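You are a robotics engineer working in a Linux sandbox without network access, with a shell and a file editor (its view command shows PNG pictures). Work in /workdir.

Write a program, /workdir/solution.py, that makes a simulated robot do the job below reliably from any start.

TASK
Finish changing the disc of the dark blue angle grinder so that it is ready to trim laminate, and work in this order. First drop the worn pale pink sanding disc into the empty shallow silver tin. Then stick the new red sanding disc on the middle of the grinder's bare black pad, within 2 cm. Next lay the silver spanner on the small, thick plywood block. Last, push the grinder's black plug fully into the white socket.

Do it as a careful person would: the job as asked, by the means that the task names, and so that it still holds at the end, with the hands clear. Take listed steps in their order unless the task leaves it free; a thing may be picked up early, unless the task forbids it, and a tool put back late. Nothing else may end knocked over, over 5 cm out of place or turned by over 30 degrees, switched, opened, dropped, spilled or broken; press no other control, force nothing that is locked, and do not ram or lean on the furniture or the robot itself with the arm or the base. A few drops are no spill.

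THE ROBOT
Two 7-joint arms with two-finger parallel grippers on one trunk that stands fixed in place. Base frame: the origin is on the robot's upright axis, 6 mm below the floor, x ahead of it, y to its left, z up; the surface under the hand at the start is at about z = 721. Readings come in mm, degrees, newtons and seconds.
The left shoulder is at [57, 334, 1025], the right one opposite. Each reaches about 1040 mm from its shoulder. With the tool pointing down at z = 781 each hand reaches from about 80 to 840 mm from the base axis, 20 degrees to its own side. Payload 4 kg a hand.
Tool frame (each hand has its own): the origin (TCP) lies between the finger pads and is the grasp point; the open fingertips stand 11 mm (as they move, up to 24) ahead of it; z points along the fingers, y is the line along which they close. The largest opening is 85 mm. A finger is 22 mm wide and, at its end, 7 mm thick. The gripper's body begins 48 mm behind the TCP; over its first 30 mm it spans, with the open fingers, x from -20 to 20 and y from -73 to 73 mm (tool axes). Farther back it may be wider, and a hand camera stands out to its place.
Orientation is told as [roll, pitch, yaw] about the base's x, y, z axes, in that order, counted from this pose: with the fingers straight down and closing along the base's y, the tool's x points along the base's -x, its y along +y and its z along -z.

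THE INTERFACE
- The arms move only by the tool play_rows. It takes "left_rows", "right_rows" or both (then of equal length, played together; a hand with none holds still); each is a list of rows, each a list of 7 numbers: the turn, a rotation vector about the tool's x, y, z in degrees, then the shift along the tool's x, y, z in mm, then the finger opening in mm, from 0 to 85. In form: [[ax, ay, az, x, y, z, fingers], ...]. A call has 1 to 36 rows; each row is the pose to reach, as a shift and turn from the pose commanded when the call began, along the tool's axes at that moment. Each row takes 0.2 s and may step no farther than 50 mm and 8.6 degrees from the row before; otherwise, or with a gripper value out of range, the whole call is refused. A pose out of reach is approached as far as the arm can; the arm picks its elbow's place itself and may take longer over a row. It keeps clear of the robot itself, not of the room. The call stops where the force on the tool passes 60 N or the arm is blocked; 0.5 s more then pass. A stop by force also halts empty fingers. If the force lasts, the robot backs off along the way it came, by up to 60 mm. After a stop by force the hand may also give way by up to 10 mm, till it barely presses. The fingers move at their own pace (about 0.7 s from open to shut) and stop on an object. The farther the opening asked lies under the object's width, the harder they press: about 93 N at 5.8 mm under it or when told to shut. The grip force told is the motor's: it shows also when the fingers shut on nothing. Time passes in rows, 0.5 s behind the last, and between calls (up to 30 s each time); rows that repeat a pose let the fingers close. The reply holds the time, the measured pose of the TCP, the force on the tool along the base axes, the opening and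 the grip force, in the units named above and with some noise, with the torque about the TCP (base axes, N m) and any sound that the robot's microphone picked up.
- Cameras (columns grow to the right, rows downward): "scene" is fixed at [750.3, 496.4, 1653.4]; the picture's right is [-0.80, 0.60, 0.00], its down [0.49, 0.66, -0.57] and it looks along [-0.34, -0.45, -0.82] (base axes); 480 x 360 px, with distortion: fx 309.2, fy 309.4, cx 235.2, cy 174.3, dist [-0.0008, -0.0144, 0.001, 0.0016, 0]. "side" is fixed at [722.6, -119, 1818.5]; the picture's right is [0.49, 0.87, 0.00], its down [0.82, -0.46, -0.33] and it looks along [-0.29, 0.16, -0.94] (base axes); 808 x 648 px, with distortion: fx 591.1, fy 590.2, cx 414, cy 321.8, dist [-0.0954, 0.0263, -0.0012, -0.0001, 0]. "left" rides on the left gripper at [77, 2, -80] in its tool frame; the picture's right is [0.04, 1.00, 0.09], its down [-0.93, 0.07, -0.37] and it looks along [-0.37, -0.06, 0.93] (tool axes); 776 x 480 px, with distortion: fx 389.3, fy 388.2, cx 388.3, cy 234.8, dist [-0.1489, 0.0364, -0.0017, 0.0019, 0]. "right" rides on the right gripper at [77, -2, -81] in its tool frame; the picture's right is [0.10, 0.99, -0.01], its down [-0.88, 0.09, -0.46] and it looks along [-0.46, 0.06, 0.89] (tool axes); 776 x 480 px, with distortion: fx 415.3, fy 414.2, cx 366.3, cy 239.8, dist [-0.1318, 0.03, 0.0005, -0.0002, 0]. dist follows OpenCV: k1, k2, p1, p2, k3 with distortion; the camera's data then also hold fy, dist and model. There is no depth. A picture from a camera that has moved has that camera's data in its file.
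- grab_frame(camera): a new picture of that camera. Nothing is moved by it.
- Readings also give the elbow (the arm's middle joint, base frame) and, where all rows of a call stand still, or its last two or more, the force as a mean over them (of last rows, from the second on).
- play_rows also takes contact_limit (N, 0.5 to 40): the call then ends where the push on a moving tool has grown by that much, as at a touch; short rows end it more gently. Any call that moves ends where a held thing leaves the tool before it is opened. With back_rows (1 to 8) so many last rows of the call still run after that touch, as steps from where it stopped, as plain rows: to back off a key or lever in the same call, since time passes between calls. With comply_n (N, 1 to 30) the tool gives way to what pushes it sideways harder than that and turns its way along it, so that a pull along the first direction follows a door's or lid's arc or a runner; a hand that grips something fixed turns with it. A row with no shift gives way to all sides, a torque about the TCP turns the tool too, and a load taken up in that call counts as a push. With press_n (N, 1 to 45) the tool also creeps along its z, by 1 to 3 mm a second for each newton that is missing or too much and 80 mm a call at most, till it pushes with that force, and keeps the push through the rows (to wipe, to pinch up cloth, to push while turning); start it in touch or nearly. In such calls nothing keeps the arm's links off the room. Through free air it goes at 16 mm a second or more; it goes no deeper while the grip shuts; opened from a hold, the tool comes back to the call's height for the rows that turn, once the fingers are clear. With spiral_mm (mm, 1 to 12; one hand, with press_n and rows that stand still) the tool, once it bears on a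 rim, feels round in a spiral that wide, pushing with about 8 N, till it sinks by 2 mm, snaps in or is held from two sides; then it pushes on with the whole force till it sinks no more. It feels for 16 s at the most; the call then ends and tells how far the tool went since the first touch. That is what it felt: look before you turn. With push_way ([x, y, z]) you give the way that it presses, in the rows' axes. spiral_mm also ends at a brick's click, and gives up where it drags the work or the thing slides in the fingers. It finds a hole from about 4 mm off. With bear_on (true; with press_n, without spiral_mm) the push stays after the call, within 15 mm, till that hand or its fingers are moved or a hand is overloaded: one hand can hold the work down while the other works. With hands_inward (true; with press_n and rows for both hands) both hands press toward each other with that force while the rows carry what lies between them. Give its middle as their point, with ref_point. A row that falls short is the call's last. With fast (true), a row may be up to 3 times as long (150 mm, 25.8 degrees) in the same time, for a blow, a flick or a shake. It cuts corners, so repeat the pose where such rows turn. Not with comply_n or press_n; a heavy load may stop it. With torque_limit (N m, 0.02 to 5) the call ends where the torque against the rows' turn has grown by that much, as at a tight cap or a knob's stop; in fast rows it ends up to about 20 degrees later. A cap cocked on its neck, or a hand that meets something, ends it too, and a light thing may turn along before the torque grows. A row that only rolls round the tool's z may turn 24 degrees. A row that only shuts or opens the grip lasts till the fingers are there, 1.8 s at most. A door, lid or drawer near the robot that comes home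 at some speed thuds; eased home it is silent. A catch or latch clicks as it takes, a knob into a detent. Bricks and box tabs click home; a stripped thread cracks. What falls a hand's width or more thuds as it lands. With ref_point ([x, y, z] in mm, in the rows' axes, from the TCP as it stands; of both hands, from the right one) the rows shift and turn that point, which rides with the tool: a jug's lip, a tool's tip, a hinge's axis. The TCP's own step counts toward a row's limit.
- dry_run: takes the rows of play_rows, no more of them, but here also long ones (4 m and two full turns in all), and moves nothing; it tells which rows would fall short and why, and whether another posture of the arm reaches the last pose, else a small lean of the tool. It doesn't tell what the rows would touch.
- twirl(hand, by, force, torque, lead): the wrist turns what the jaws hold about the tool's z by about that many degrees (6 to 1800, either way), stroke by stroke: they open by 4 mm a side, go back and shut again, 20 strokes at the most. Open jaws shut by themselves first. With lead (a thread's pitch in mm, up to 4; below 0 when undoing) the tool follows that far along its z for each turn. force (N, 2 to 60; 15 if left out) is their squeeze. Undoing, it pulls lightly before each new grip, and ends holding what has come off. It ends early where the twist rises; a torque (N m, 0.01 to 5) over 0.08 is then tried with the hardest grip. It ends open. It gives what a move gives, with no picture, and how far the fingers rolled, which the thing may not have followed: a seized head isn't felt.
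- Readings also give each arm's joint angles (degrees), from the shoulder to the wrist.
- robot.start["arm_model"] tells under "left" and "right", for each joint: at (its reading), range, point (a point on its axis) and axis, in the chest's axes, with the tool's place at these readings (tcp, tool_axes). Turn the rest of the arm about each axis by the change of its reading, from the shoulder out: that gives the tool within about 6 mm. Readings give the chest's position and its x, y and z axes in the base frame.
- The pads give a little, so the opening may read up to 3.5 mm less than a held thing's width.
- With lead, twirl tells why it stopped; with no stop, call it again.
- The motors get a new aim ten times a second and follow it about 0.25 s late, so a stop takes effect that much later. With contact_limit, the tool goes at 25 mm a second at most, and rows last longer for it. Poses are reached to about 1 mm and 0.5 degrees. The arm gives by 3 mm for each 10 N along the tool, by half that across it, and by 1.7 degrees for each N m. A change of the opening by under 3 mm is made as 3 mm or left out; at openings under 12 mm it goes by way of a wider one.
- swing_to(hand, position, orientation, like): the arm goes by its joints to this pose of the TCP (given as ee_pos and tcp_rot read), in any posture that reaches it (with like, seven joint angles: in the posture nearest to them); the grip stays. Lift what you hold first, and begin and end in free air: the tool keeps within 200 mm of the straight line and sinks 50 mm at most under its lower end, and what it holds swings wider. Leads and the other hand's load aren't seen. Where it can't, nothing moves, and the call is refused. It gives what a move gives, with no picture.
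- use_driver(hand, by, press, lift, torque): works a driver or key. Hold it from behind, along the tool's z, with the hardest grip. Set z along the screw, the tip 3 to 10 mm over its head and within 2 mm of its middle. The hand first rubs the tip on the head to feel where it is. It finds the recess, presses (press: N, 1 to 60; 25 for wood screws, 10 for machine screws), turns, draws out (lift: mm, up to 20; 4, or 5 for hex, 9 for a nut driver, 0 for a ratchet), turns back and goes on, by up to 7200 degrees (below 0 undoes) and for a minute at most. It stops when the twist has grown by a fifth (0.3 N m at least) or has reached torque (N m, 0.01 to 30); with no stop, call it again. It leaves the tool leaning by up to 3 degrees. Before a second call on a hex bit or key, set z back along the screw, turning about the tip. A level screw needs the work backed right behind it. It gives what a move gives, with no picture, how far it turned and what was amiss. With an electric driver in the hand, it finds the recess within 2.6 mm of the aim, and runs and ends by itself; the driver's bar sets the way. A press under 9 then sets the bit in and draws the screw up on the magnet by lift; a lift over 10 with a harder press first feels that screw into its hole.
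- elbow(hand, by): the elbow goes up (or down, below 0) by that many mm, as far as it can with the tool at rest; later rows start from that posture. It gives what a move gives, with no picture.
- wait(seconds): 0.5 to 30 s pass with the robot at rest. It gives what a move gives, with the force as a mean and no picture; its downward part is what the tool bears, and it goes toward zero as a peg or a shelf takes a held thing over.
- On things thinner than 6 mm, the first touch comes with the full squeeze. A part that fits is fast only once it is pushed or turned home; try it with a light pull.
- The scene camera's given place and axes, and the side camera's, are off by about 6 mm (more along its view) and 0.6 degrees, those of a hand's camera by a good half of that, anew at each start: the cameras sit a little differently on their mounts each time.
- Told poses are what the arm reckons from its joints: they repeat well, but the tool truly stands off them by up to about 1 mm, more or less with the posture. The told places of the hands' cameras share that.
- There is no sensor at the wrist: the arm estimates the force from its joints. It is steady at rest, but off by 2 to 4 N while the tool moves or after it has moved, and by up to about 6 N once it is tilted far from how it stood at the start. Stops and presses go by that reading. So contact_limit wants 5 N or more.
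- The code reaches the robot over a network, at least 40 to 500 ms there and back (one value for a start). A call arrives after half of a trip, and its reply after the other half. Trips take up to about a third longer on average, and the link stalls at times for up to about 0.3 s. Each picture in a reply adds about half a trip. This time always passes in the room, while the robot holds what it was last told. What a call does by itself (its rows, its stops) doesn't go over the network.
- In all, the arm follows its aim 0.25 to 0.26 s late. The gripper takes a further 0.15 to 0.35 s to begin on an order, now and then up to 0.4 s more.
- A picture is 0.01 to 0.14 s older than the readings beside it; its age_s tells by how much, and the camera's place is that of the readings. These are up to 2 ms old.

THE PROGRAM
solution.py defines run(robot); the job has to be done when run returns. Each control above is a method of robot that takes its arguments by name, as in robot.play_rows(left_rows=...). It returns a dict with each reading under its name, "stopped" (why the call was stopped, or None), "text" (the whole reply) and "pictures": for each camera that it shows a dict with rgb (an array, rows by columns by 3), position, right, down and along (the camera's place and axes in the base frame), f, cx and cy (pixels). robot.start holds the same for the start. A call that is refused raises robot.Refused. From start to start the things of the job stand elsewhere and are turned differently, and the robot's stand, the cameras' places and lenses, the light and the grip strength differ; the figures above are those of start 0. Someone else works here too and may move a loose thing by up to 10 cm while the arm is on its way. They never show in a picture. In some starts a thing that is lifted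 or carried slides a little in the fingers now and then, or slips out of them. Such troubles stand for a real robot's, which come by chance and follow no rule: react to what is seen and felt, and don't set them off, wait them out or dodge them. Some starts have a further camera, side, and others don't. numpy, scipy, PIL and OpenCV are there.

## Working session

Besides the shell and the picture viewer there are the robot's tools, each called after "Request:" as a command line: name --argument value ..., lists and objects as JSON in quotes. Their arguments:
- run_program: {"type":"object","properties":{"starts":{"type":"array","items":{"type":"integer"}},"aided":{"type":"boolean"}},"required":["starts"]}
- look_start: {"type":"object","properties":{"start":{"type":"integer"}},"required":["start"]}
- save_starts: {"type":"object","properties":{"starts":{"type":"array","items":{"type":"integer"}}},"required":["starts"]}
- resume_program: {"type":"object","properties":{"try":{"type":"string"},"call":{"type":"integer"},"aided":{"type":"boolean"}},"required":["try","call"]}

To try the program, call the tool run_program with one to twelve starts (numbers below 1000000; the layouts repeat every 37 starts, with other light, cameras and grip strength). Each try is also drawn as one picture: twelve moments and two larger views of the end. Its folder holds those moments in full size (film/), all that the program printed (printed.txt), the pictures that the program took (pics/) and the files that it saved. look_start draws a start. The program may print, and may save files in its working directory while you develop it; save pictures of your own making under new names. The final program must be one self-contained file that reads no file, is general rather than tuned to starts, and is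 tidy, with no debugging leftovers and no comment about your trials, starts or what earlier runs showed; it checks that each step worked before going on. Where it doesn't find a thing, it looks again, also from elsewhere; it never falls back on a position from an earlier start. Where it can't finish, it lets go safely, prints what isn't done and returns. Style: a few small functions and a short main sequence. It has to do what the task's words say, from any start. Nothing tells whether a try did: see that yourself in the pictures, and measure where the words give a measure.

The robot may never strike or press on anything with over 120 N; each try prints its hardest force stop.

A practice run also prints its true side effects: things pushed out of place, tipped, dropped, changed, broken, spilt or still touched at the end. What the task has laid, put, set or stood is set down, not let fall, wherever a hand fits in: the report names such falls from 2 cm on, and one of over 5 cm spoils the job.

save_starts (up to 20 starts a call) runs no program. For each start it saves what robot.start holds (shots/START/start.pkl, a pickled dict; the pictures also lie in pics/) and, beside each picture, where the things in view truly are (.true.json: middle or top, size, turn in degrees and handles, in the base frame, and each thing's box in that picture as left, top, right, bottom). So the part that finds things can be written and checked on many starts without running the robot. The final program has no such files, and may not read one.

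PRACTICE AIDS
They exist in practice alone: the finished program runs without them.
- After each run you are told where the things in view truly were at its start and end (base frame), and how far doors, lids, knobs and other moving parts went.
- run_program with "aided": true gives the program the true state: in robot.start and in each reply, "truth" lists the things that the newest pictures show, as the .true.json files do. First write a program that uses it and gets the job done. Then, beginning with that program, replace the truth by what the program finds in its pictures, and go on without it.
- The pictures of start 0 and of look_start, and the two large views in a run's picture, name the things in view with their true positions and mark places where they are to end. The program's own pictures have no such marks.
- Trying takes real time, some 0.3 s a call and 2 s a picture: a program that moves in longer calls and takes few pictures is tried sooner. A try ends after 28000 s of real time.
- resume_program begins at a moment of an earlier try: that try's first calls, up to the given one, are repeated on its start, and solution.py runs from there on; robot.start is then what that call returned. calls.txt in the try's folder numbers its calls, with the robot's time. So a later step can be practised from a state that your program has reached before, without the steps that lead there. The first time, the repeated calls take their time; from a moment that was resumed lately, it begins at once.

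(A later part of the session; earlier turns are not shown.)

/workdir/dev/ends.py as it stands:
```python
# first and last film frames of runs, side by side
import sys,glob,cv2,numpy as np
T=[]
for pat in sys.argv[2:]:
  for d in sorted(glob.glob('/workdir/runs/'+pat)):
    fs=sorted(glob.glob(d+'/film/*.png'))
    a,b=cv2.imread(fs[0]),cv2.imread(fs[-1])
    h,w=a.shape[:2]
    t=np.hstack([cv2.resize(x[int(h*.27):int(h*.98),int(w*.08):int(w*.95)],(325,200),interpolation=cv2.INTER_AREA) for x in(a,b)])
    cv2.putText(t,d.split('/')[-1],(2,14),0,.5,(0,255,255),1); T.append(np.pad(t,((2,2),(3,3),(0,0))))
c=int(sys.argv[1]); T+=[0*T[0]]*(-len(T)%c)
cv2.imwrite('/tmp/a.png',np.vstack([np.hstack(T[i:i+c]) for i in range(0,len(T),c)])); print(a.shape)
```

Request:
run_program --starts '[196,197,198,199,200,201,202,203,204,205,225,262]'

```text
start 196: the program ran to its end; ended at 520 s after 188 calls; force stops 0; side effects: none; picture: runs/084_start196/film.png
truly, at the start (base frame, mm): used sanding disc middle [509.0, -19.0, 824.0], turned 89.0 degrees; shallow tin middle [742.0, -42.0, 736.0], turned 168.0 degrees; new coarse disc middle [503.0, 165.0, 779.0], turned 89.0 degrees; grinder pad face top [681.0, 441.0, 807.0], turned 89.0 degrees; spanner middle [646.0, 126.0, 715.0], turned 81.0 degrees; plywood block middle [402.0, 206.0, 721.0], turned 90.0 degrees; grinder plug middle [435.0, -113.0, 727.0], turned 118.0 degrees; socket middle [369.0, -305.0, 741.0], turned 89.0 degrees; glue spreader middle [610.0, 340.0, 973.0], turned 152.0 degrees; cut-off glue bottle middle [610.0, 340.0, 842.0], turned 127.0 degrees; grinder pad middle [681.0, 441.0, 801.0], turned to 0.0 degrees (shut 0.0, open 360.0); grinder switch middle [589.0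, 411.0, 740.0], slid to 0.0 (shut 0.0, open 10.0); wood stain tin middle [529.0, -14.0, 768.0], turned 89.0 degrees; angle grinder middle [567.0, 443.0, 746.0], turned -1.0 degrees; small wax polish tin middle [503.0, 165.0, 745.0], turned 89.0 degrees; claw hammer middle [533.0, -308.0, 725.0], turned 96.0 degrees
truly, at the end (base frame, mm): used sanding disc middle [746.0, -41.0, 716.0], turned 50.0 degrees; shallow tin middle [742.0, -42.0, 736.0], turned 168.0 degrees; new coarse disc middle [678.0, 445.0, 807.0], turned 9.0 degrees; grinder pad face top [681.0, 441.0, 807.0], turned 89.0 degrees; spanner middle [401.0, 209.0, 733.0], turned 90.0 degrees; plywood block middle [402.0, 206.0, 721.0], turned 90.0 degrees; grinder plug middle [369.0, -305.0, 755.0], turned 89.0 degrees; socket middle [369.0, -305.0, 741.0], turned 89.0 degrees; glue spreader middle [610.0, 340.0, 973.0], turned 152.0 degrees; cut-off glue bottle middle [610.0, 340.0, 842.0], turned 127.0 degrees; grinder pad middle [681.0, 441.0, 801.0], turned to -0.5 degrees (shut 0.0, open 360.0); angle grinder middle [567.0, 443.0, 746.0], turned -1.0 degrees; grinder switch middle [589.0, 411.0, 740.0], slid to 0.0 (shut 0.0, open 10.0)
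truly, parts that move: grinder pad turns from 0 (shut) to 360 (open) degrees: 0 at the start, -1.1 to 0 on the way, -0.5 at the end; grinder switch slides from 0 (shut) to 10 (open) mm: 0 at the start, 0 to 0 on the way, 0 at the end

start 197: the program ran to its end; ended at 462 s after 189 calls; force stops 0; side effects: none; picture: runs/084_start197/film.png
truly, at the start (base frame, mm): used sanding disc middle [530.0, -111.0, 834.0], turned 94.0 degrees; shallow tin middle [772.0, -104.0, 745.0], turned -106.0 degrees; new coarse disc middle [508.0, 75.0, 793.0], turned 94.0 degrees; grinder pad face top [663.0, 370.0, 817.0], turned 94.0 degrees; spanner middle [702.0, 85.0, 724.0], turned 72.0 degrees; plywood block middle [490.0, 216.0, 729.0], turned -31.0 degrees; grinder plug middle [430.0, -243.0, 741.0], turned -111.0 degrees; socket middle [414.0, -412.0, 751.0], turned 94.0 degrees; glue spreader middle [644.0, 195.0, 997.0], turned 88.0 degrees; cut-off glue bottle middle [644.0, 195.0, 858.0], turned 63.0 degrees; wood stain tin middle [550.0, -104.0, 777.0], turned 94.0 degrees; small wax polish tin middle [508.0, 75.0, 757.0], turned 94.0 degrees; grinder switch middle [572.0, 331.0, 750.0], slid to 0.0 (shut 0.0, open 11.0); grinder pad middle [663.0, 370.0, 811.0], turned to 0.0 degrees (shut 0.0, open 360.0); angle grinder middle [548.0, 361.0, 756.0], turned 4.0 degrees; claw hammer middle [580.0, -401.0, 735.0], turned 101.0 degrees
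truly, at the end (base frame, mm): used sanding disc middle [775.0, -100.0, 725.0], turned 99.0 degrees; shallow tin middle [772.0, -104.0, 745.0], turned -106.0 degrees; new coarse disc middle [667.0, 368.0, 818.0], turned 44.0 degrees; grinder pad face top [663.0, 370.0, 817.0], turned 94.0 degrees; spanner middle [490.0, 218.0, 741.0], turned -30.0 degrees; plywood block middle [490.0, 216.0, 729.0], turned -31.0 degrees; grinder plug middle [414.0, -412.0, 764.0], turned -86.0 degrees; socket middle [414.0, -412.0, 751.0], turned 94.0 degrees; glue spreader middle [644.0, 195.0, 997.0], turned 88.0 degrees; grinder pad middle [663.0, 370.0, 811.0], turned to -0.0 degrees (shut 0.0, open 360.0); angle grinder middle [548.0, 362.0, 756.0], turned 4.0 degrees; grinder switch middle [572.0, 331.0, 750.0], slid to 0.0 (shut 0.0, open 11.0); flat file middle [591.0, 442.0, 723.0], turned -173.0 degrees
truly, parts that move: grinder switch slides from 0 (shut) to 11 (open) mm: 0 at the start, 0 to 0 on the way, 0 at the end; grinder pad turns from 0 (shut) to 360 (open) degrees: 0 at the start, 0 to 0 on the way, -0 at the end

start 198: the program ran to its end; ended at 515 s after 190 calls; force stops 0; side effects: none; picture: runs/084_start198/film.png
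truly, at the start (base frame, mm): used sanding disc middle [570.0, -76.0, 935.0], turned 93.0 degrees; shallow tin middle [752.0, -95.0, 835.0], turned 175.0 degrees; new coarse disc middle [549.0, 132.0, 884.0], turned 93.0 degrees; grinder pad face top [729.0, 461.0, 915.0], turned 93.0 degrees; spanner middle [728.0, 132.0, 811.0], turned -101.0 degrees; plywood block middle [477.0, 265.0, 816.0], turned 83.0 degrees; grinder plug middle [436.0, -175.0, 829.0], turned -105.0 degrees; socket middle [435.0, -413.0, 843.0], turned 93.0 degrees; wood stain tin middle [593.0, -70.0, 871.0], turned 93.0 degrees; glue spreader middle [661.0, 260.0, 1120.0], turned 83.0 degrees; claw hammer middle [622.0, -404.0, 823.0], turned 100.0 degrees; small wax polish tin middle [549.0, 132.0, 845.0], turned 93.0 degrees; cut-off glue bottle middle [661.0, 260.0, 963.0], turned 58.0 degrees; grinder cord middle [402.0, 305.0, 812.0]; laminate chip middle [720.0, -279.0, 808.0], turned 151.0 degrees
truly, at the end (base frame, mm): used sanding disc middle [752.0, -95.0, 812.0], turned 42.0 degrees; shallow tin middle [752.0, -95.0, 835.0], turned 175.0 degrees; new coarse disc middle [732.0, 462.0, 916.0], turned 44.0 degrees; grinder pad face top [729.0, 461.0, 915.0], turned 94.0 degrees; spanner middle [478.0, 267.0, 829.0], turned -96.0 degrees; plywood block middle [477.0, 265.0, 816.0], turned 83.0 degrees; grinder plug middle [435.0, -413.0, 857.0], turned -87.0 degrees; socket middle [435.0, -413.0, 843.0], turned 93.0 degrees; glue spreader middle [661.0, 260.0, 1120.0], turned 83.0 degrees; angle grinder middle [599.0, 453.0, 847.0], turned 3.0 degrees; grinder switch middle [626.0, 418.0, 840.0], slid to 0.0 (shut 0.0, open 12.0); cut-off glue bottle middle [661.0, 260.0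, 963.0], turned 58.0 degrees; grinder cord middle [425.0, 279.0, 814.0]; grinder pad middle [729.0, 461.0, 909.0], turned to 0.4 degrees (shut 0.0, open 360.0); flat file middle [668.0, 559.0, 810.0], turned -175.0 degrees; claw hammer middle [622.0, -404.0, 823.0], turned 100.0 degrees
truly, parts that move: grinder switch slides from 0 (shut) to 12 (open) mm: 0 at the start, 0 to 0 on the way, 0 at the end; grinder pad turns from 0 (shut) to 360 (open) degrees: 0 at the start, 0 to 0.4 on the way, 0.4 at the end

start 199: the program ran to its end; ended at 500 s after 189 calls; force stops 0; side effects: none; picture: runs/084_start199/film.png
truly, at the start (base frame, mm): used sanding disc middle [517.0, -96.0, 842.0], turned 94.0 degrees; shallow tin middle [688.0, -110.0, 751.0], turned 115.0 degrees; new coarse disc middle [496.0, 93.0, 792.0], turned 94.0 degrees; grinder pad face top [656.0, 392.0, 824.0], turned 94.0 degrees; spanner middle [723.0, 108.0, 730.0], turned 137.0 degrees; plywood block middle [403.0, 255.0, 735.0], turned 152.0 degrees; grinder plug middle [426.0, -89.0, 747.0], turned -30.0 degrees; socket middle [397.0, -402.0, 757.0], turned 94.0 degrees; glue spreader middle [595.0, 257.0, 993.0], turned 99.0 degrees; cut-off glue bottle middle [595.0, 257.0, 859.0], turned 74.0 degrees; wood stain tin middle [537.0, -90.0, 784.0], turned 94.0 degrees; small wax polish tin middle [496.0, 93.0, 759.0], turned 94.0 degrees; grinder cord middle [348.0, 275.0, 735.0]; claw hammer middle [566.0, -392.0, 740.0], turned 101.0 degrees; grinder switch middle [563.0, 353.0, 755.0], slid to 0.0 (shut 0.0, open 11.0); amber screw tub middle [679.0, -242.0, 765.0], turned 74.0 degrees
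truly, at the end (base frame, mm): used sanding disc middle [683.0, -112.0, 731.0], turned 102.0 degrees; shallow tin middle [688.0, -110.0, 751.0], turned 115.0 degrees; new coarse disc middle [657.0, 391.0, 825.0], turned 33.0 degrees; grinder pad face top [656.0, 392.0, 824.0], turned 93.0 degrees; spanner middle [402.0, 255.0, 747.0], turned 153.0 degrees; plywood block middle [403.0, 255.0, 735.0], turned 152.0 degrees; grinder plug middle [397.0, -403.0, 771.0], turned -86.0 degrees; socket middle [397.0, -402.0, 757.0], turned 94.0 degrees; glue spreader middle [595.0, 257.0, 993.0], turned 99.0 degrees; cut-off glue bottle middle [595.0, 257.0, 859.0], turned 74.0 degrees; grinder pad middle [656.0, 392.0, 818.0], turned to -1.0 degrees (shut 0.0, open 360.0); angle grinder middle [538.0, 384.0, 762.0], turned 4.0 degrees; grinder switch middle [563.0, 353.0, 755.0], slid to 0.0 (shut 0.0, open 11.0); flat file middle [605.0, 461.0, 728.0], turned -173.0 degrees
truly, parts that move: grinder switch slides from 0 (shut) to 11 (open) mm: 0 at the start, 0 to 0 on the way, 0 at the end; grinder pad turns from 0 (shut) to 360 (open) degrees: 0 at the start, -1 to 0 on the way, -1 at the end

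start 200: the program ran to its end; ended at 502 s after 191 calls; force stops 0; side effects: none; picture: runs/084_start200/film.png
truly, at the start (base frame, mm): used sanding disc middle [535.0, -103.0, 804.0], turned 94.0 degrees; shallow tin middle [755.0, -111.0, 717.0], turned -4.0 degrees; new coarse disc middle [514.0, 78.0, 764.0], turned 94.0 degrees; grinder pad face top [666.0, 365.0, 787.0], turned 94.0 degrees; spanner middle [706.0, 39.0, 697.0], turned 100.0 degrees; plywood block middle [459.0, 251.0, 701.0], turned -167.0 degrees; grinder plug middle [486.0, -312.0, 714.0], turned -120.0 degrees; socket middle [421.0, -397.0, 722.0], turned 94.0 degrees; glue spreader middle [659.0, 193.0, 930.0], turned 143.0 degrees; cut-off glue bottle middle [659.0, 192.0, 811.0], turned 118.0 degrees; small wax polish tin middle [514.0, 78.0, 728.0], turned 94.0 degrees; grinder switch middle [578.0, 327.0, 721.0], slid to 0.0 (shut 0.0, open 10.0); wood stain tin middle [554.0, -97.0, 748.0], turned 94.0 degrees; grinder pad middle [666.0, 365.0, 781.0], turned to 0.0 degrees (shut 0.0, open 360.0); angle grinder middle [554.0, 357.0, 727.0], turned 4.0 degrees; grinder cord middle [373.0, 250.0, 702.0]
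truly, at the end (base frame, mm): used sanding disc middle [756.0, -111.0, 698.0], turned 33.0 degrees; shallow tin middle [755.0, -111.0, 717.0], turned -4.0 degrees; new coarse disc middle [656.0, 368.0, 788.0], turned 142.0 degrees; grinder pad face top [666.0, 365.0, 787.0], turned 91.0 degrees; spanner middle [460.0, 250.0, 713.0], turned -166.0 degrees; plywood block middle [459.0, 251.0, 701.0], turned -167.0 degrees; grinder plug middle [421.0, -397.0, 736.0], turned -87.0 degrees; socket middle [421.0, -397.0, 722.0], turned 94.0 degrees; glue spreader middle [659.0, 193.0, 930.0], turned 143.0 degrees
truly, parts that move: grinder switch slides from 0 (shut) to 10 (open) mm: 0 at the start, 0 to 0 on the way, 0 at the end; grinder pad turns from 0 (shut) to 360 (open) degrees: 0 at the start, -2.9 to 0 on the way, -2.9 at the end; spindle lock button slides from 0 (shut) to 4 (open) mm: -0 at the start, -0 to -0 on the way, -0 at the end

start 201: the program ran to its end; ended at 447 s after 189 calls; force stops 0; side effects: none; picture: runs/084_start201/film.png
truly, at the start (base frame, mm): used sanding disc middle [546.0, -119.0, 813.0], turned 94.0 degrees; shallow tin middle [703.0, -122.0, 726.0], turned -161.0 degrees; new coarse disc middle [523.0, 61.0, 766.0], turned 94.0 degrees; grinder pad face top [674.0, 348.0, 796.0], turned 94.0 degrees; spanner middle [731.0, 14.0, 706.0], turned -171.0 degrees; plywood block middle [438.0, 210.0, 711.0], turned 8.0 degrees; grinder plug middle [404.0, -217.0, 719.0], turned -82.0 degrees; socket middle [434.0, -412.0, 731.0], turned 94.0 degrees; glue spreader middle [675.0, 161.0, 950.0], turned 84.0 degrees; cut-off glue bottle middle [676.0, 161.0, 826.0], turned 59.0 degrees; wood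 stain tin middle [565.0, -113.0, 757.0], turned 94.0 degrees; grinder switch middle [586.0, 309.0, 730.0], slid to 0.0 (shut 0.0, open 10.0); grinder pad middle [674.0, 348.0, 790.0], turned to 0.0 degrees (shut 0.0, open 360.0); angle grinder middle [562.0, 339.0, 736.0], turned 4.0 degrees; small wax polish tin middle [523.0, 61.0, 734.0], turned 94.0 degrees; grinder cord middle [387.0, 213.0, 703.0]
truly, at the end (base frame, mm): used sanding disc middle [704.0, -123.0, 707.0], turned 19.0 degrees; shallow tin middle [703.0, -122.0, 726.0], turned -161.0 degrees; new coarse disc middle [669.0, 346.0, 797.0], turned 43.0 degrees; grinder pad face top [674.0, 348.0, 796.0], turned 96.0 degrees; spanner middle [437.0, 210.0, 723.0], turned -171.0 degrees; plywood block middle [438.0, 210.0, 711.0], turned 8.0 degrees; grinder plug middle [434.0, -412.0, 745.0], turned -86.0 degrees; socket middle [434.0, -412.0, 731.0], turned 94.0 degrees; glue spreader middle [675.0, 161.0, 950.0], turned 84.0 degrees
truly, parts that move: grinder switch slides from 0 (shut) to 10 (open) mm: 0 at the start, 0 to 0 on the way, 0 at the end; grinder pad turns from 0 (shut) to 360 (open) degrees: 0 at the start, 0 to 1.3 on the way, 1.3 at the end

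start 202: the program ran to its end; ended at 531 s after 191 calls; force stops 0; side effects: none; picture: runs/084_start202/film.png
truly, at the start (base frame, mm): used sanding disc middle [535.0, -111.0, 830.0], turned 88.0 degrees; shallow tin middle [789.0, 7.0, 740.0], turned -125.0 degrees; new coarse disc middle [532.0, 77.0, 784.0], turned 88.0 degrees; grinder pad face top [720.0, 355.0, 812.0], turned 88.0 degrees; spanner middle [637.0, -6.0, 719.0], turned 94.0 degrees; plywood block middle [439.0, 229.0, 724.0], turned 90.0 degrees; grinder plug middle [440.0, -66.0, 736.0], turned 179.0 degrees; socket middle [386.0, -399.0, 746.0], turned 88.0 degrees; glue spreader middle [726.0, 231.0, 969.0], turned 122.0 degrees; cut-off glue bottle middle [726.0, 231.0, 842.0], turned 97.0 degrees; grinder cord middle [411.0, 313.0, 718.0]; grinder switch middle [625.0, 326.0, 744.0], slid to 0.0 (shut 0.0, open 11.0); small wax polish tin middle [532.0, 77.0, 750.0], turned 88.0 degrees; angle grinder middle [603.0, 359.0, 751.0], turned -2.0 degrees; grinder pad middle [720.0, 355.0, 806.0], turned to 0.0 degrees (shut 0.0, open 360.0); wood stain tin middle [555.0, -107.0, 772.0], turned 88.0 degrees
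truly, at the end (base frame, mm): used sanding disc middle [794.0, 7.0, 720.0], turned 89.0 degrees; shallow tin middle [789.0, 7.0, 740.0], turned -125.0 degrees; new coarse disc middle [720.0, 352.0, 813.0], turned 68.0 degrees; grinder pad face top [720.0, 355.0, 812.0], turned 88.0 degrees; spanner middle [438.0, 228.0, 737.0], turned 91.0 degrees; plywood block middle [439.0, 229.0, 724.0], turned 90.0 degrees; grinder plug middle [386.0, -400.0, 759.0], turned 88.0 degrees; socket middle [386.0, -399.0, 746.0], turned 88.0 degrees; glue spreader middle [726.0, 231.0, 969.0], turned 122.0 degrees
truly, parts that move: grinder switch slides from 0 (shut) to 11 (open) mm: 0 at the start, 0 to 0 on the way, 0 at the end; grinder pad turns from 0 (shut) to 360 (open) degrees: 0 at the start, 0 to 0.4 on the way, 0.4 at the end

start 203: the program ran to its end; ended at 467 s after 191 calls; force stops 0; side effects: none; picture: runs/084_start203/film.png
truly, at the start (base frame, mm): used sanding disc middle [569.0, -130.0, 890.0], turned 88.0 degrees; shallow tin middle [802.0, -154.0, 794.0], turned -94.0 degrees; new coarse disc middle [567.0, 71.0, 843.0], turned 88.0 degrees; grinder pad face top [766.0, 369.0, 871.0], turned 88.0 degrees; spanner middle [727.0, -16.0, 771.0], turned -178.0 degrees; plywood block middle [561.0, 206.0, 776.0], turned -35.0 degrees; grinder plug middle [550.0, -222.0, 790.0], turned 111.0 degrees; socket middle [412.0, -440.0, 801.0], turned 88.0 degrees; wood stain tin middle [592.0, -126.0, 828.0], turned 88.0 degrees; grinder cord middle [444.0, 280.0, 776.0]; claw hammer middle [592.0, -447.0, 782.0], turned 95.0 degrees; small wax polish tin middle [567.0, 71.0, 805.0], turned 88.0 degrees; glue spreader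 middle [765.0, 250.0, 1064.0], turned 157.0 degrees; laminate chip middle [692.0, -344.0, 768.0], turned -169.0 degrees; cut-off glue bottle middle [765.0, 250.0, 916.0], turned 132.0 degrees; grinder switch middle [665.0, 337.0, 798.0], slid to 0.0 (shut 0.0, open 11.0)
truly, at the end (base frame, mm): used sanding disc middle [807.0, -155.0, 772.0], turned 86.0 degrees; shallow tin middle [802.0, -153.0, 794.0], turned -94.0 degrees; new coarse disc middle [764.0, 369.0, 872.0], turned 39.0 degrees; grinder pad face top [766.0, 369.0, 871.0], turned 90.0 degrees; spanner middle [558.0, 206.0, 789.0], turned 161.0 degrees; plywood block middle [561.0, 206.0, 776.0], turned -35.0 degrees; grinder plug middle [412.0, -440.0, 815.0], turned 88.0 degrees; socket middle [412.0, -440.0, 801.0], turned 88.0 degrees; glue spreader middle [765.0, 250.0, 1064.0], turned 157.0 degrees; claw hammer middle [592.0, -447.0, 782.0], turned 95.0 degrees; grinder cord middle [420.0, 250.0, 783.0]; angle grinder middle [642.0, 373.0, 805.0], turned -2.0 degrees; grinder switch middle [665.0, 337.0, 798.0], slid to 0.0 (shut 0.0, open 11.0)
truly, parts that move: grinder switch slides from 0 (shut) to 11 (open) mm: 0 at the start, 0 to 0 on the way, 0 at the end; grinder pad turns from 0 (shut) to 360 (open) degrees: 0 at the start, 0 to 1.5 on the way, 1.5 at the end

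start 204: the program ran to its end; ended at 464 s after 191 calls; force stops 0; side effects: none; picture: runs/084_start204/film.png
truly, at the start (base frame, mm): used sanding disc middle [501.0, -145.0, 938.0], turned 87.0 degrees; shallow tin middle [713.0, -186.0, 838.0], turned -88.0 degrees; new coarse disc middle [503.0, 65.0, 889.0], turned 87.0 degrees; grinder pad face top [717.0, 374.0, 919.0], turned 87.0 degrees; spanner middle [772.0, 3.0, 814.0], turned 157.0 degrees; plywood block middle [521.0, 220.0, 819.0], turned -67.0 degrees; grinder plug middle [392.0, -331.0, 833.0], turned -94.0 degrees; socket middle [332.0, -466.0, 846.0], turned 87.0 degrees; glue spreader middle [696.0, 226.0, 1123.0], turned 106.0 degrees; wood stain tin middle [525.0, -141.0, 874.0], turned 87.0 degrees; small wax polish tin middle [503.0, 65.0, 849.0], turned 87.0 degrees; cut-off glue bottle middle [696.0, 226.0, 966.0], turned 81.0 degrees; grinder cord middle [389.0, 272.0, 815.0]; grinder switch middle [610.0, 342.0, 843.0], slid to 0.0 (shut 0.0, open 12.0); claw hammer middle [519.0, -476.0, 827.0], turned 94.0 degrees; angle grinder middle [586.0, 380.0, 850.0], turned -3.0 degrees
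truly, at the end (base frame, mm): used sanding disc middle [715.0, -183.0, 815.0], turned 114.0 degrees; shallow tin middle [713.0, -186.0, 838.0], turned -88.0 degrees; new coarse disc middle [715.0, 375.0, 919.0], turned 40.0 degrees; grinder pad face top [717.0, 374.0, 919.0], turned 89.0 degrees; spanner middle [520.0, 221.0, 832.0], turned 113.0 degrees; plywood block middle [520.0, 219.0, 819.0], turned -68.0 degrees; grinder plug middle [332.0, -467.0, 859.0], turned -93.0 degrees; socket middle [332.0, -466.0, 846.0], turned 87.0 degrees; claw hammer middle [519.0, -476.0, 827.0], turned 94.0 degrees; angle grinder middle [586.0, 380.0, 850.0], turned -3.0 degrees; glue spreader middle [696.0, 226.0, 1123.0], turned 106.0 degrees; grinder switch middle [610.0, 342.0, 843.0], slid to 0.0 (shut 0.0, open 12.0); grinder pad middle [717.0, 374.0, 912.0], turned to 1.3 degrees (shut 0.0, open 360.0); flat file middle [645.0, 463.0, 813.0], turned -180.0 degrees; grinder cord middle [387.0, 254.0, 816.0]; laminate chip middle [627.0, -369.0, 811.0], turned -113.0 degrees
truly, parts that move: grinder switch slides from 0 (shut) to 12 (open) mm: 0 at the start, 0 to 0 on the way, 0 at the end; grinder pad turns from 0 (shut) to 360 (open) degrees: 0 at the start, 0 to 1.3 on the way, 1.3 at the end

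start 205: the program ran to its end; ended at 533 s after 210 calls; force stops 0; side effects: none; picture: runs/084_start205/film.png
truly, at the start (base frame, mm): used sanding disc middle [534.0, -107.0, 819.0], turned 88.0 degrees; shallow tin middle [699.0, -133.0, 732.0], turned 73.0 degrees; new coarse disc middle [531.0, 77.0, 781.0], turned 88.0 degrees; grinder pad face top [713.0, 349.0, 802.0], turned 88.0 degrees; spanner middle [693.0, 3.0, 711.0], turned -121.0 degrees; plywood block middle [505.0, 212.0, 715.0], turned 116.0 degrees; grinder plug middle [462.0, -171.0, 728.0], turned -126.0 degrees; socket middle [390.0, -390.0, 737.0], turned 88.0 degrees; glue spreader middle [700.0, 219.0, 955.0], turned 92.0 degrees; cut-off glue bottle middle [700.0, 219.0, 831.0], turned 67.0 degrees; grinder pad middle [713.0, 349.0, 796.0], turned to 0.0 degrees (shut 0.0, open 360.0); grinder switch middle [620.0, 320.0, 736.0], slid to 0.0 (shut 0.0, open 10.0); angle grinder middle [599.0, 352.0, 742.0], turned -2.0 degrees; small wax polish tin middle [531.0, 77.0, 744.0], turned 88.0 degrees; wood stain tin middle [554.0, -103.0, 763.0], turned 88.0 degrees; grinder cord middle [405.0, 278.0, 713.0]
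truly, at the end (base frame, mm): used sanding disc middle [704.0, -132.0, 712.0], turned 104.0 degrees; shallow tin middle [699.0, -133.0, 732.0], turned 73.0 degrees; new coarse disc middle [714.0, 349.0, 803.0], turned 67.0 degrees; grinder pad face top [713.0, 349.0, 802.0], turned 87.0 degrees; spanner middle [506.0, 209.0, 727.0], turned -63.0 degrees; plywood block middle [505.0, 212.0, 715.0], turned 116.0 degrees; grinder plug middle [390.0, -390.0, 751.0], turned -92.0 degrees; socket middle [390.0, -390.0, 737.0], turned 88.0 degrees; glue spreader middle [700.0, 219.0, 955.0], turned 92.0 degrees
truly, parts that move: grinder pad turns from 0 (shut) to 360 (open) degrees: 0 at the start, -1.5 to 0 on the way, -1 at the end; grinder switch slides from 0 (shut) to 10 (open) mm: 0 at the start, 0 to 0 on the way, 0 at the end

start 225: the program ran to its end; ended at 607 s after 209 calls; force stops 0; side effects: none; picture: runs/084_start225/film.png
truly, at the start (base frame, mm): used sanding disc middle [591.0, -128.0, 923.0], turned 93.0 degrees; shallow tin middle [796.0, -110.0, 825.0], turned -94.0 degrees; new coarse disc middle [570.0, 77.0, 878.0], turned 93.0 degrees; grinder pad face top [748.0, 400.0, 904.0], turned 93.0 degrees; spanner middle [819.0, 71.0, 802.0], turned -96.0 degrees; plywood block middle [508.0, 190.0, 807.0], turned -176.0 degrees; grinder plug middle [523.0, -239.0, 821.0], turned 36.0 degrees; socket middle [459.0, -459.0, 832.0], turned 93.0 degrees; glue spreader middle [695.0, 175.0, 1098.0], turned 164.0 degrees; grinder cord middle [455.0, 258.0, 806.0]; small wax polish tin middle [570.0, 77.0, 838.0], turned 93.0 degrees; cut-off glue bottle middle [695.0, 175.0, 948.0], turned 139.0 degrees;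 grinder switch middle [646.0, 358.0, 830.0], slid to 0.0 (shut 0.0, open 12.0); angle grinder middle [620.0, 392.0, 836.0], turned 3.0 degrees; wood stain tin middle [614.0, -122.0, 860.0], turned 93.0 degrees; grinder pad middle [748.0, 400.0, 898.0], turned to 0.0 degrees (shut 0.0, open 360.0)
truly, at the end (base frame, mm): used sanding disc middle [799.0, -110.0, 803.0], turned 105.0 degrees; shallow tin middle [796.0, -110.0, 825.0], turned -94.0 degrees; new coarse disc middle [753.0, 401.0, 905.0], turned 63.0 degrees; grinder pad face top [747.0, 400.0, 904.0], turned 93.0 degrees; spanner middle [504.0, 189.0, 820.0], turned -174.0 degrees; plywood block middle [508.0, 190.0, 807.0], turned -176.0 degrees; grinder plug middle [459.0, -459.0, 846.0], turned 94.0 degrees; socket middle [459.0, -459.0, 832.0], turned 93.0 degrees; angle grinder middle [620.0, 392.0, 836.0], turned 3.0 degrees; grinder switch middle [646.0, 358.0, 830.0], slid to 0.0 (shut 0.0, open 12.0); glue spreader middle [695.0, 175.0, 1098.0], turned 164.0 degrees; grinder cord middle [460.0, 236.0, 806.0]; claw hammer middle [643.0, -450.0, 814.0], turned 100.0 degrees; grinder pad middle [747.0, 400.0, 898.0], turned to -0.7 degrees (shut 0.0, open 360.0); flat file middle [684.0, 519.0, 800.0], turned -174.0 degrees
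truly, parts that move: grinder switch slides from 0 (shut) to 12 (open) mm: 0 at the start, 0 to 0 on the way, 0 at the end; grinder pad turns from 0 (shut) to 360 (open) degrees: 0 at the start, -0.7 to 0 on the way, -0.7 at the end

start 262: the program ran to its end; ended at 605 s after 207 calls; force stops 0; side effects: none; picture: runs/084_start262/film.png
truly, at the start (base frame, mm): used sanding disc middle [591.0, -128.0, 923.0], turned 93.0 degrees; shallow tin middle [796.0, -110.0, 825.0], turned -94.0 degrees; new coarse disc middle [570.0, 77.0, 878.0], turned 93.0 degrees; grinder pad face top [748.0, 400.0, 904.0], turned 93.0 degrees; spanner middle [819.0, 71.0, 802.0], turned -96.0 degrees; plywood block middle [508.0, 190.0, 807.0], turned -176.0 degrees; grinder plug middle [510.0, -246.0, 821.0], turned 46.0 degrees; socket middle [459.0, -459.0, 832.0], turned 93.0 degrees; glue spreader middle [695.0, 175.0, 1098.0], turned 164.0 degrees; small wax polish tin middle [570.0, 77.0, 838.0], turned 93.0 degrees; cut-off glue bottle middle [695.0, 175.0, 948.0], turned 139.0 degrees; grinder cord middle [455.0, 258.0, 806.0]; wood stain tin middle [614.0, -122.0, 860.0], turned 93.0 degrees; claw hammer middle [643.0, -450.0, 814.0], turned 100.0 degrees; grinder switch middle [646.0, 358.0, 830.0], slid to 0.0 (shut 0.0, open 12.0); angle grinder middle [620.0, 392.0, 836.0], turned 3.0 degrees
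truly, at the end (base frame, mm): used sanding disc middle [799.0, -111.0, 803.0], turned 106.0 degrees; shallow tin middle [796.0, -110.0, 825.0], turned -94.0 degrees; new coarse disc middle [750.0, 398.0, 905.0], turned 72.0 degrees; grinder pad face top [748.0, 400.0, 904.0], turned 92.0 degrees; spanner middle [502.0, 188.0, 820.0], turned -175.0 degrees; plywood block middle [508.0, 190.0, 807.0], turned -176.0 degrees; grinder plug middle [459.0, -459.0, 846.0], turned 93.0 degrees; socket middle [459.0, -459.0, 832.0], turned 93.0 degrees; angle grinder middle [620.0, 392.0, 836.0], turned 3.0 degrees; grinder switch middle [646.0, 358.0, 830.0], slid to 0.0 (shut 0.0, open 12.0); glue spreader middle [695.0, 175.0, 1098.0], turned 164.0 degrees; grinder cord middle [460.0, 237.0, 806.0]; grinder pad middle [748.0, 400.0, 898.0], turned to -1.2 degrees (shut 0.0, open 360.0); claw hammer middle [643.0, -450.0, 814.0], turned 100.0 degrees; flat file middle [684.0, 519.0, 800.0], turned -174.0 degrees
truly, parts that move: grinder switch slides from 0 (shut) to 12 (open) mm: 0 at the start, 0 to 0 on the way, 0 at the end; grinder pad turns from 0 (shut) to 360 (open) degrees: 0 at the start, -1.2 to 0 on the way, -1.2 at the end
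```

```bash
cd /workdir; cp -r src src_084; cat runs/084_*/printed.txt; python3 dev/ends.py 3 '084*'
```

```text
(400, 640, 3)
```

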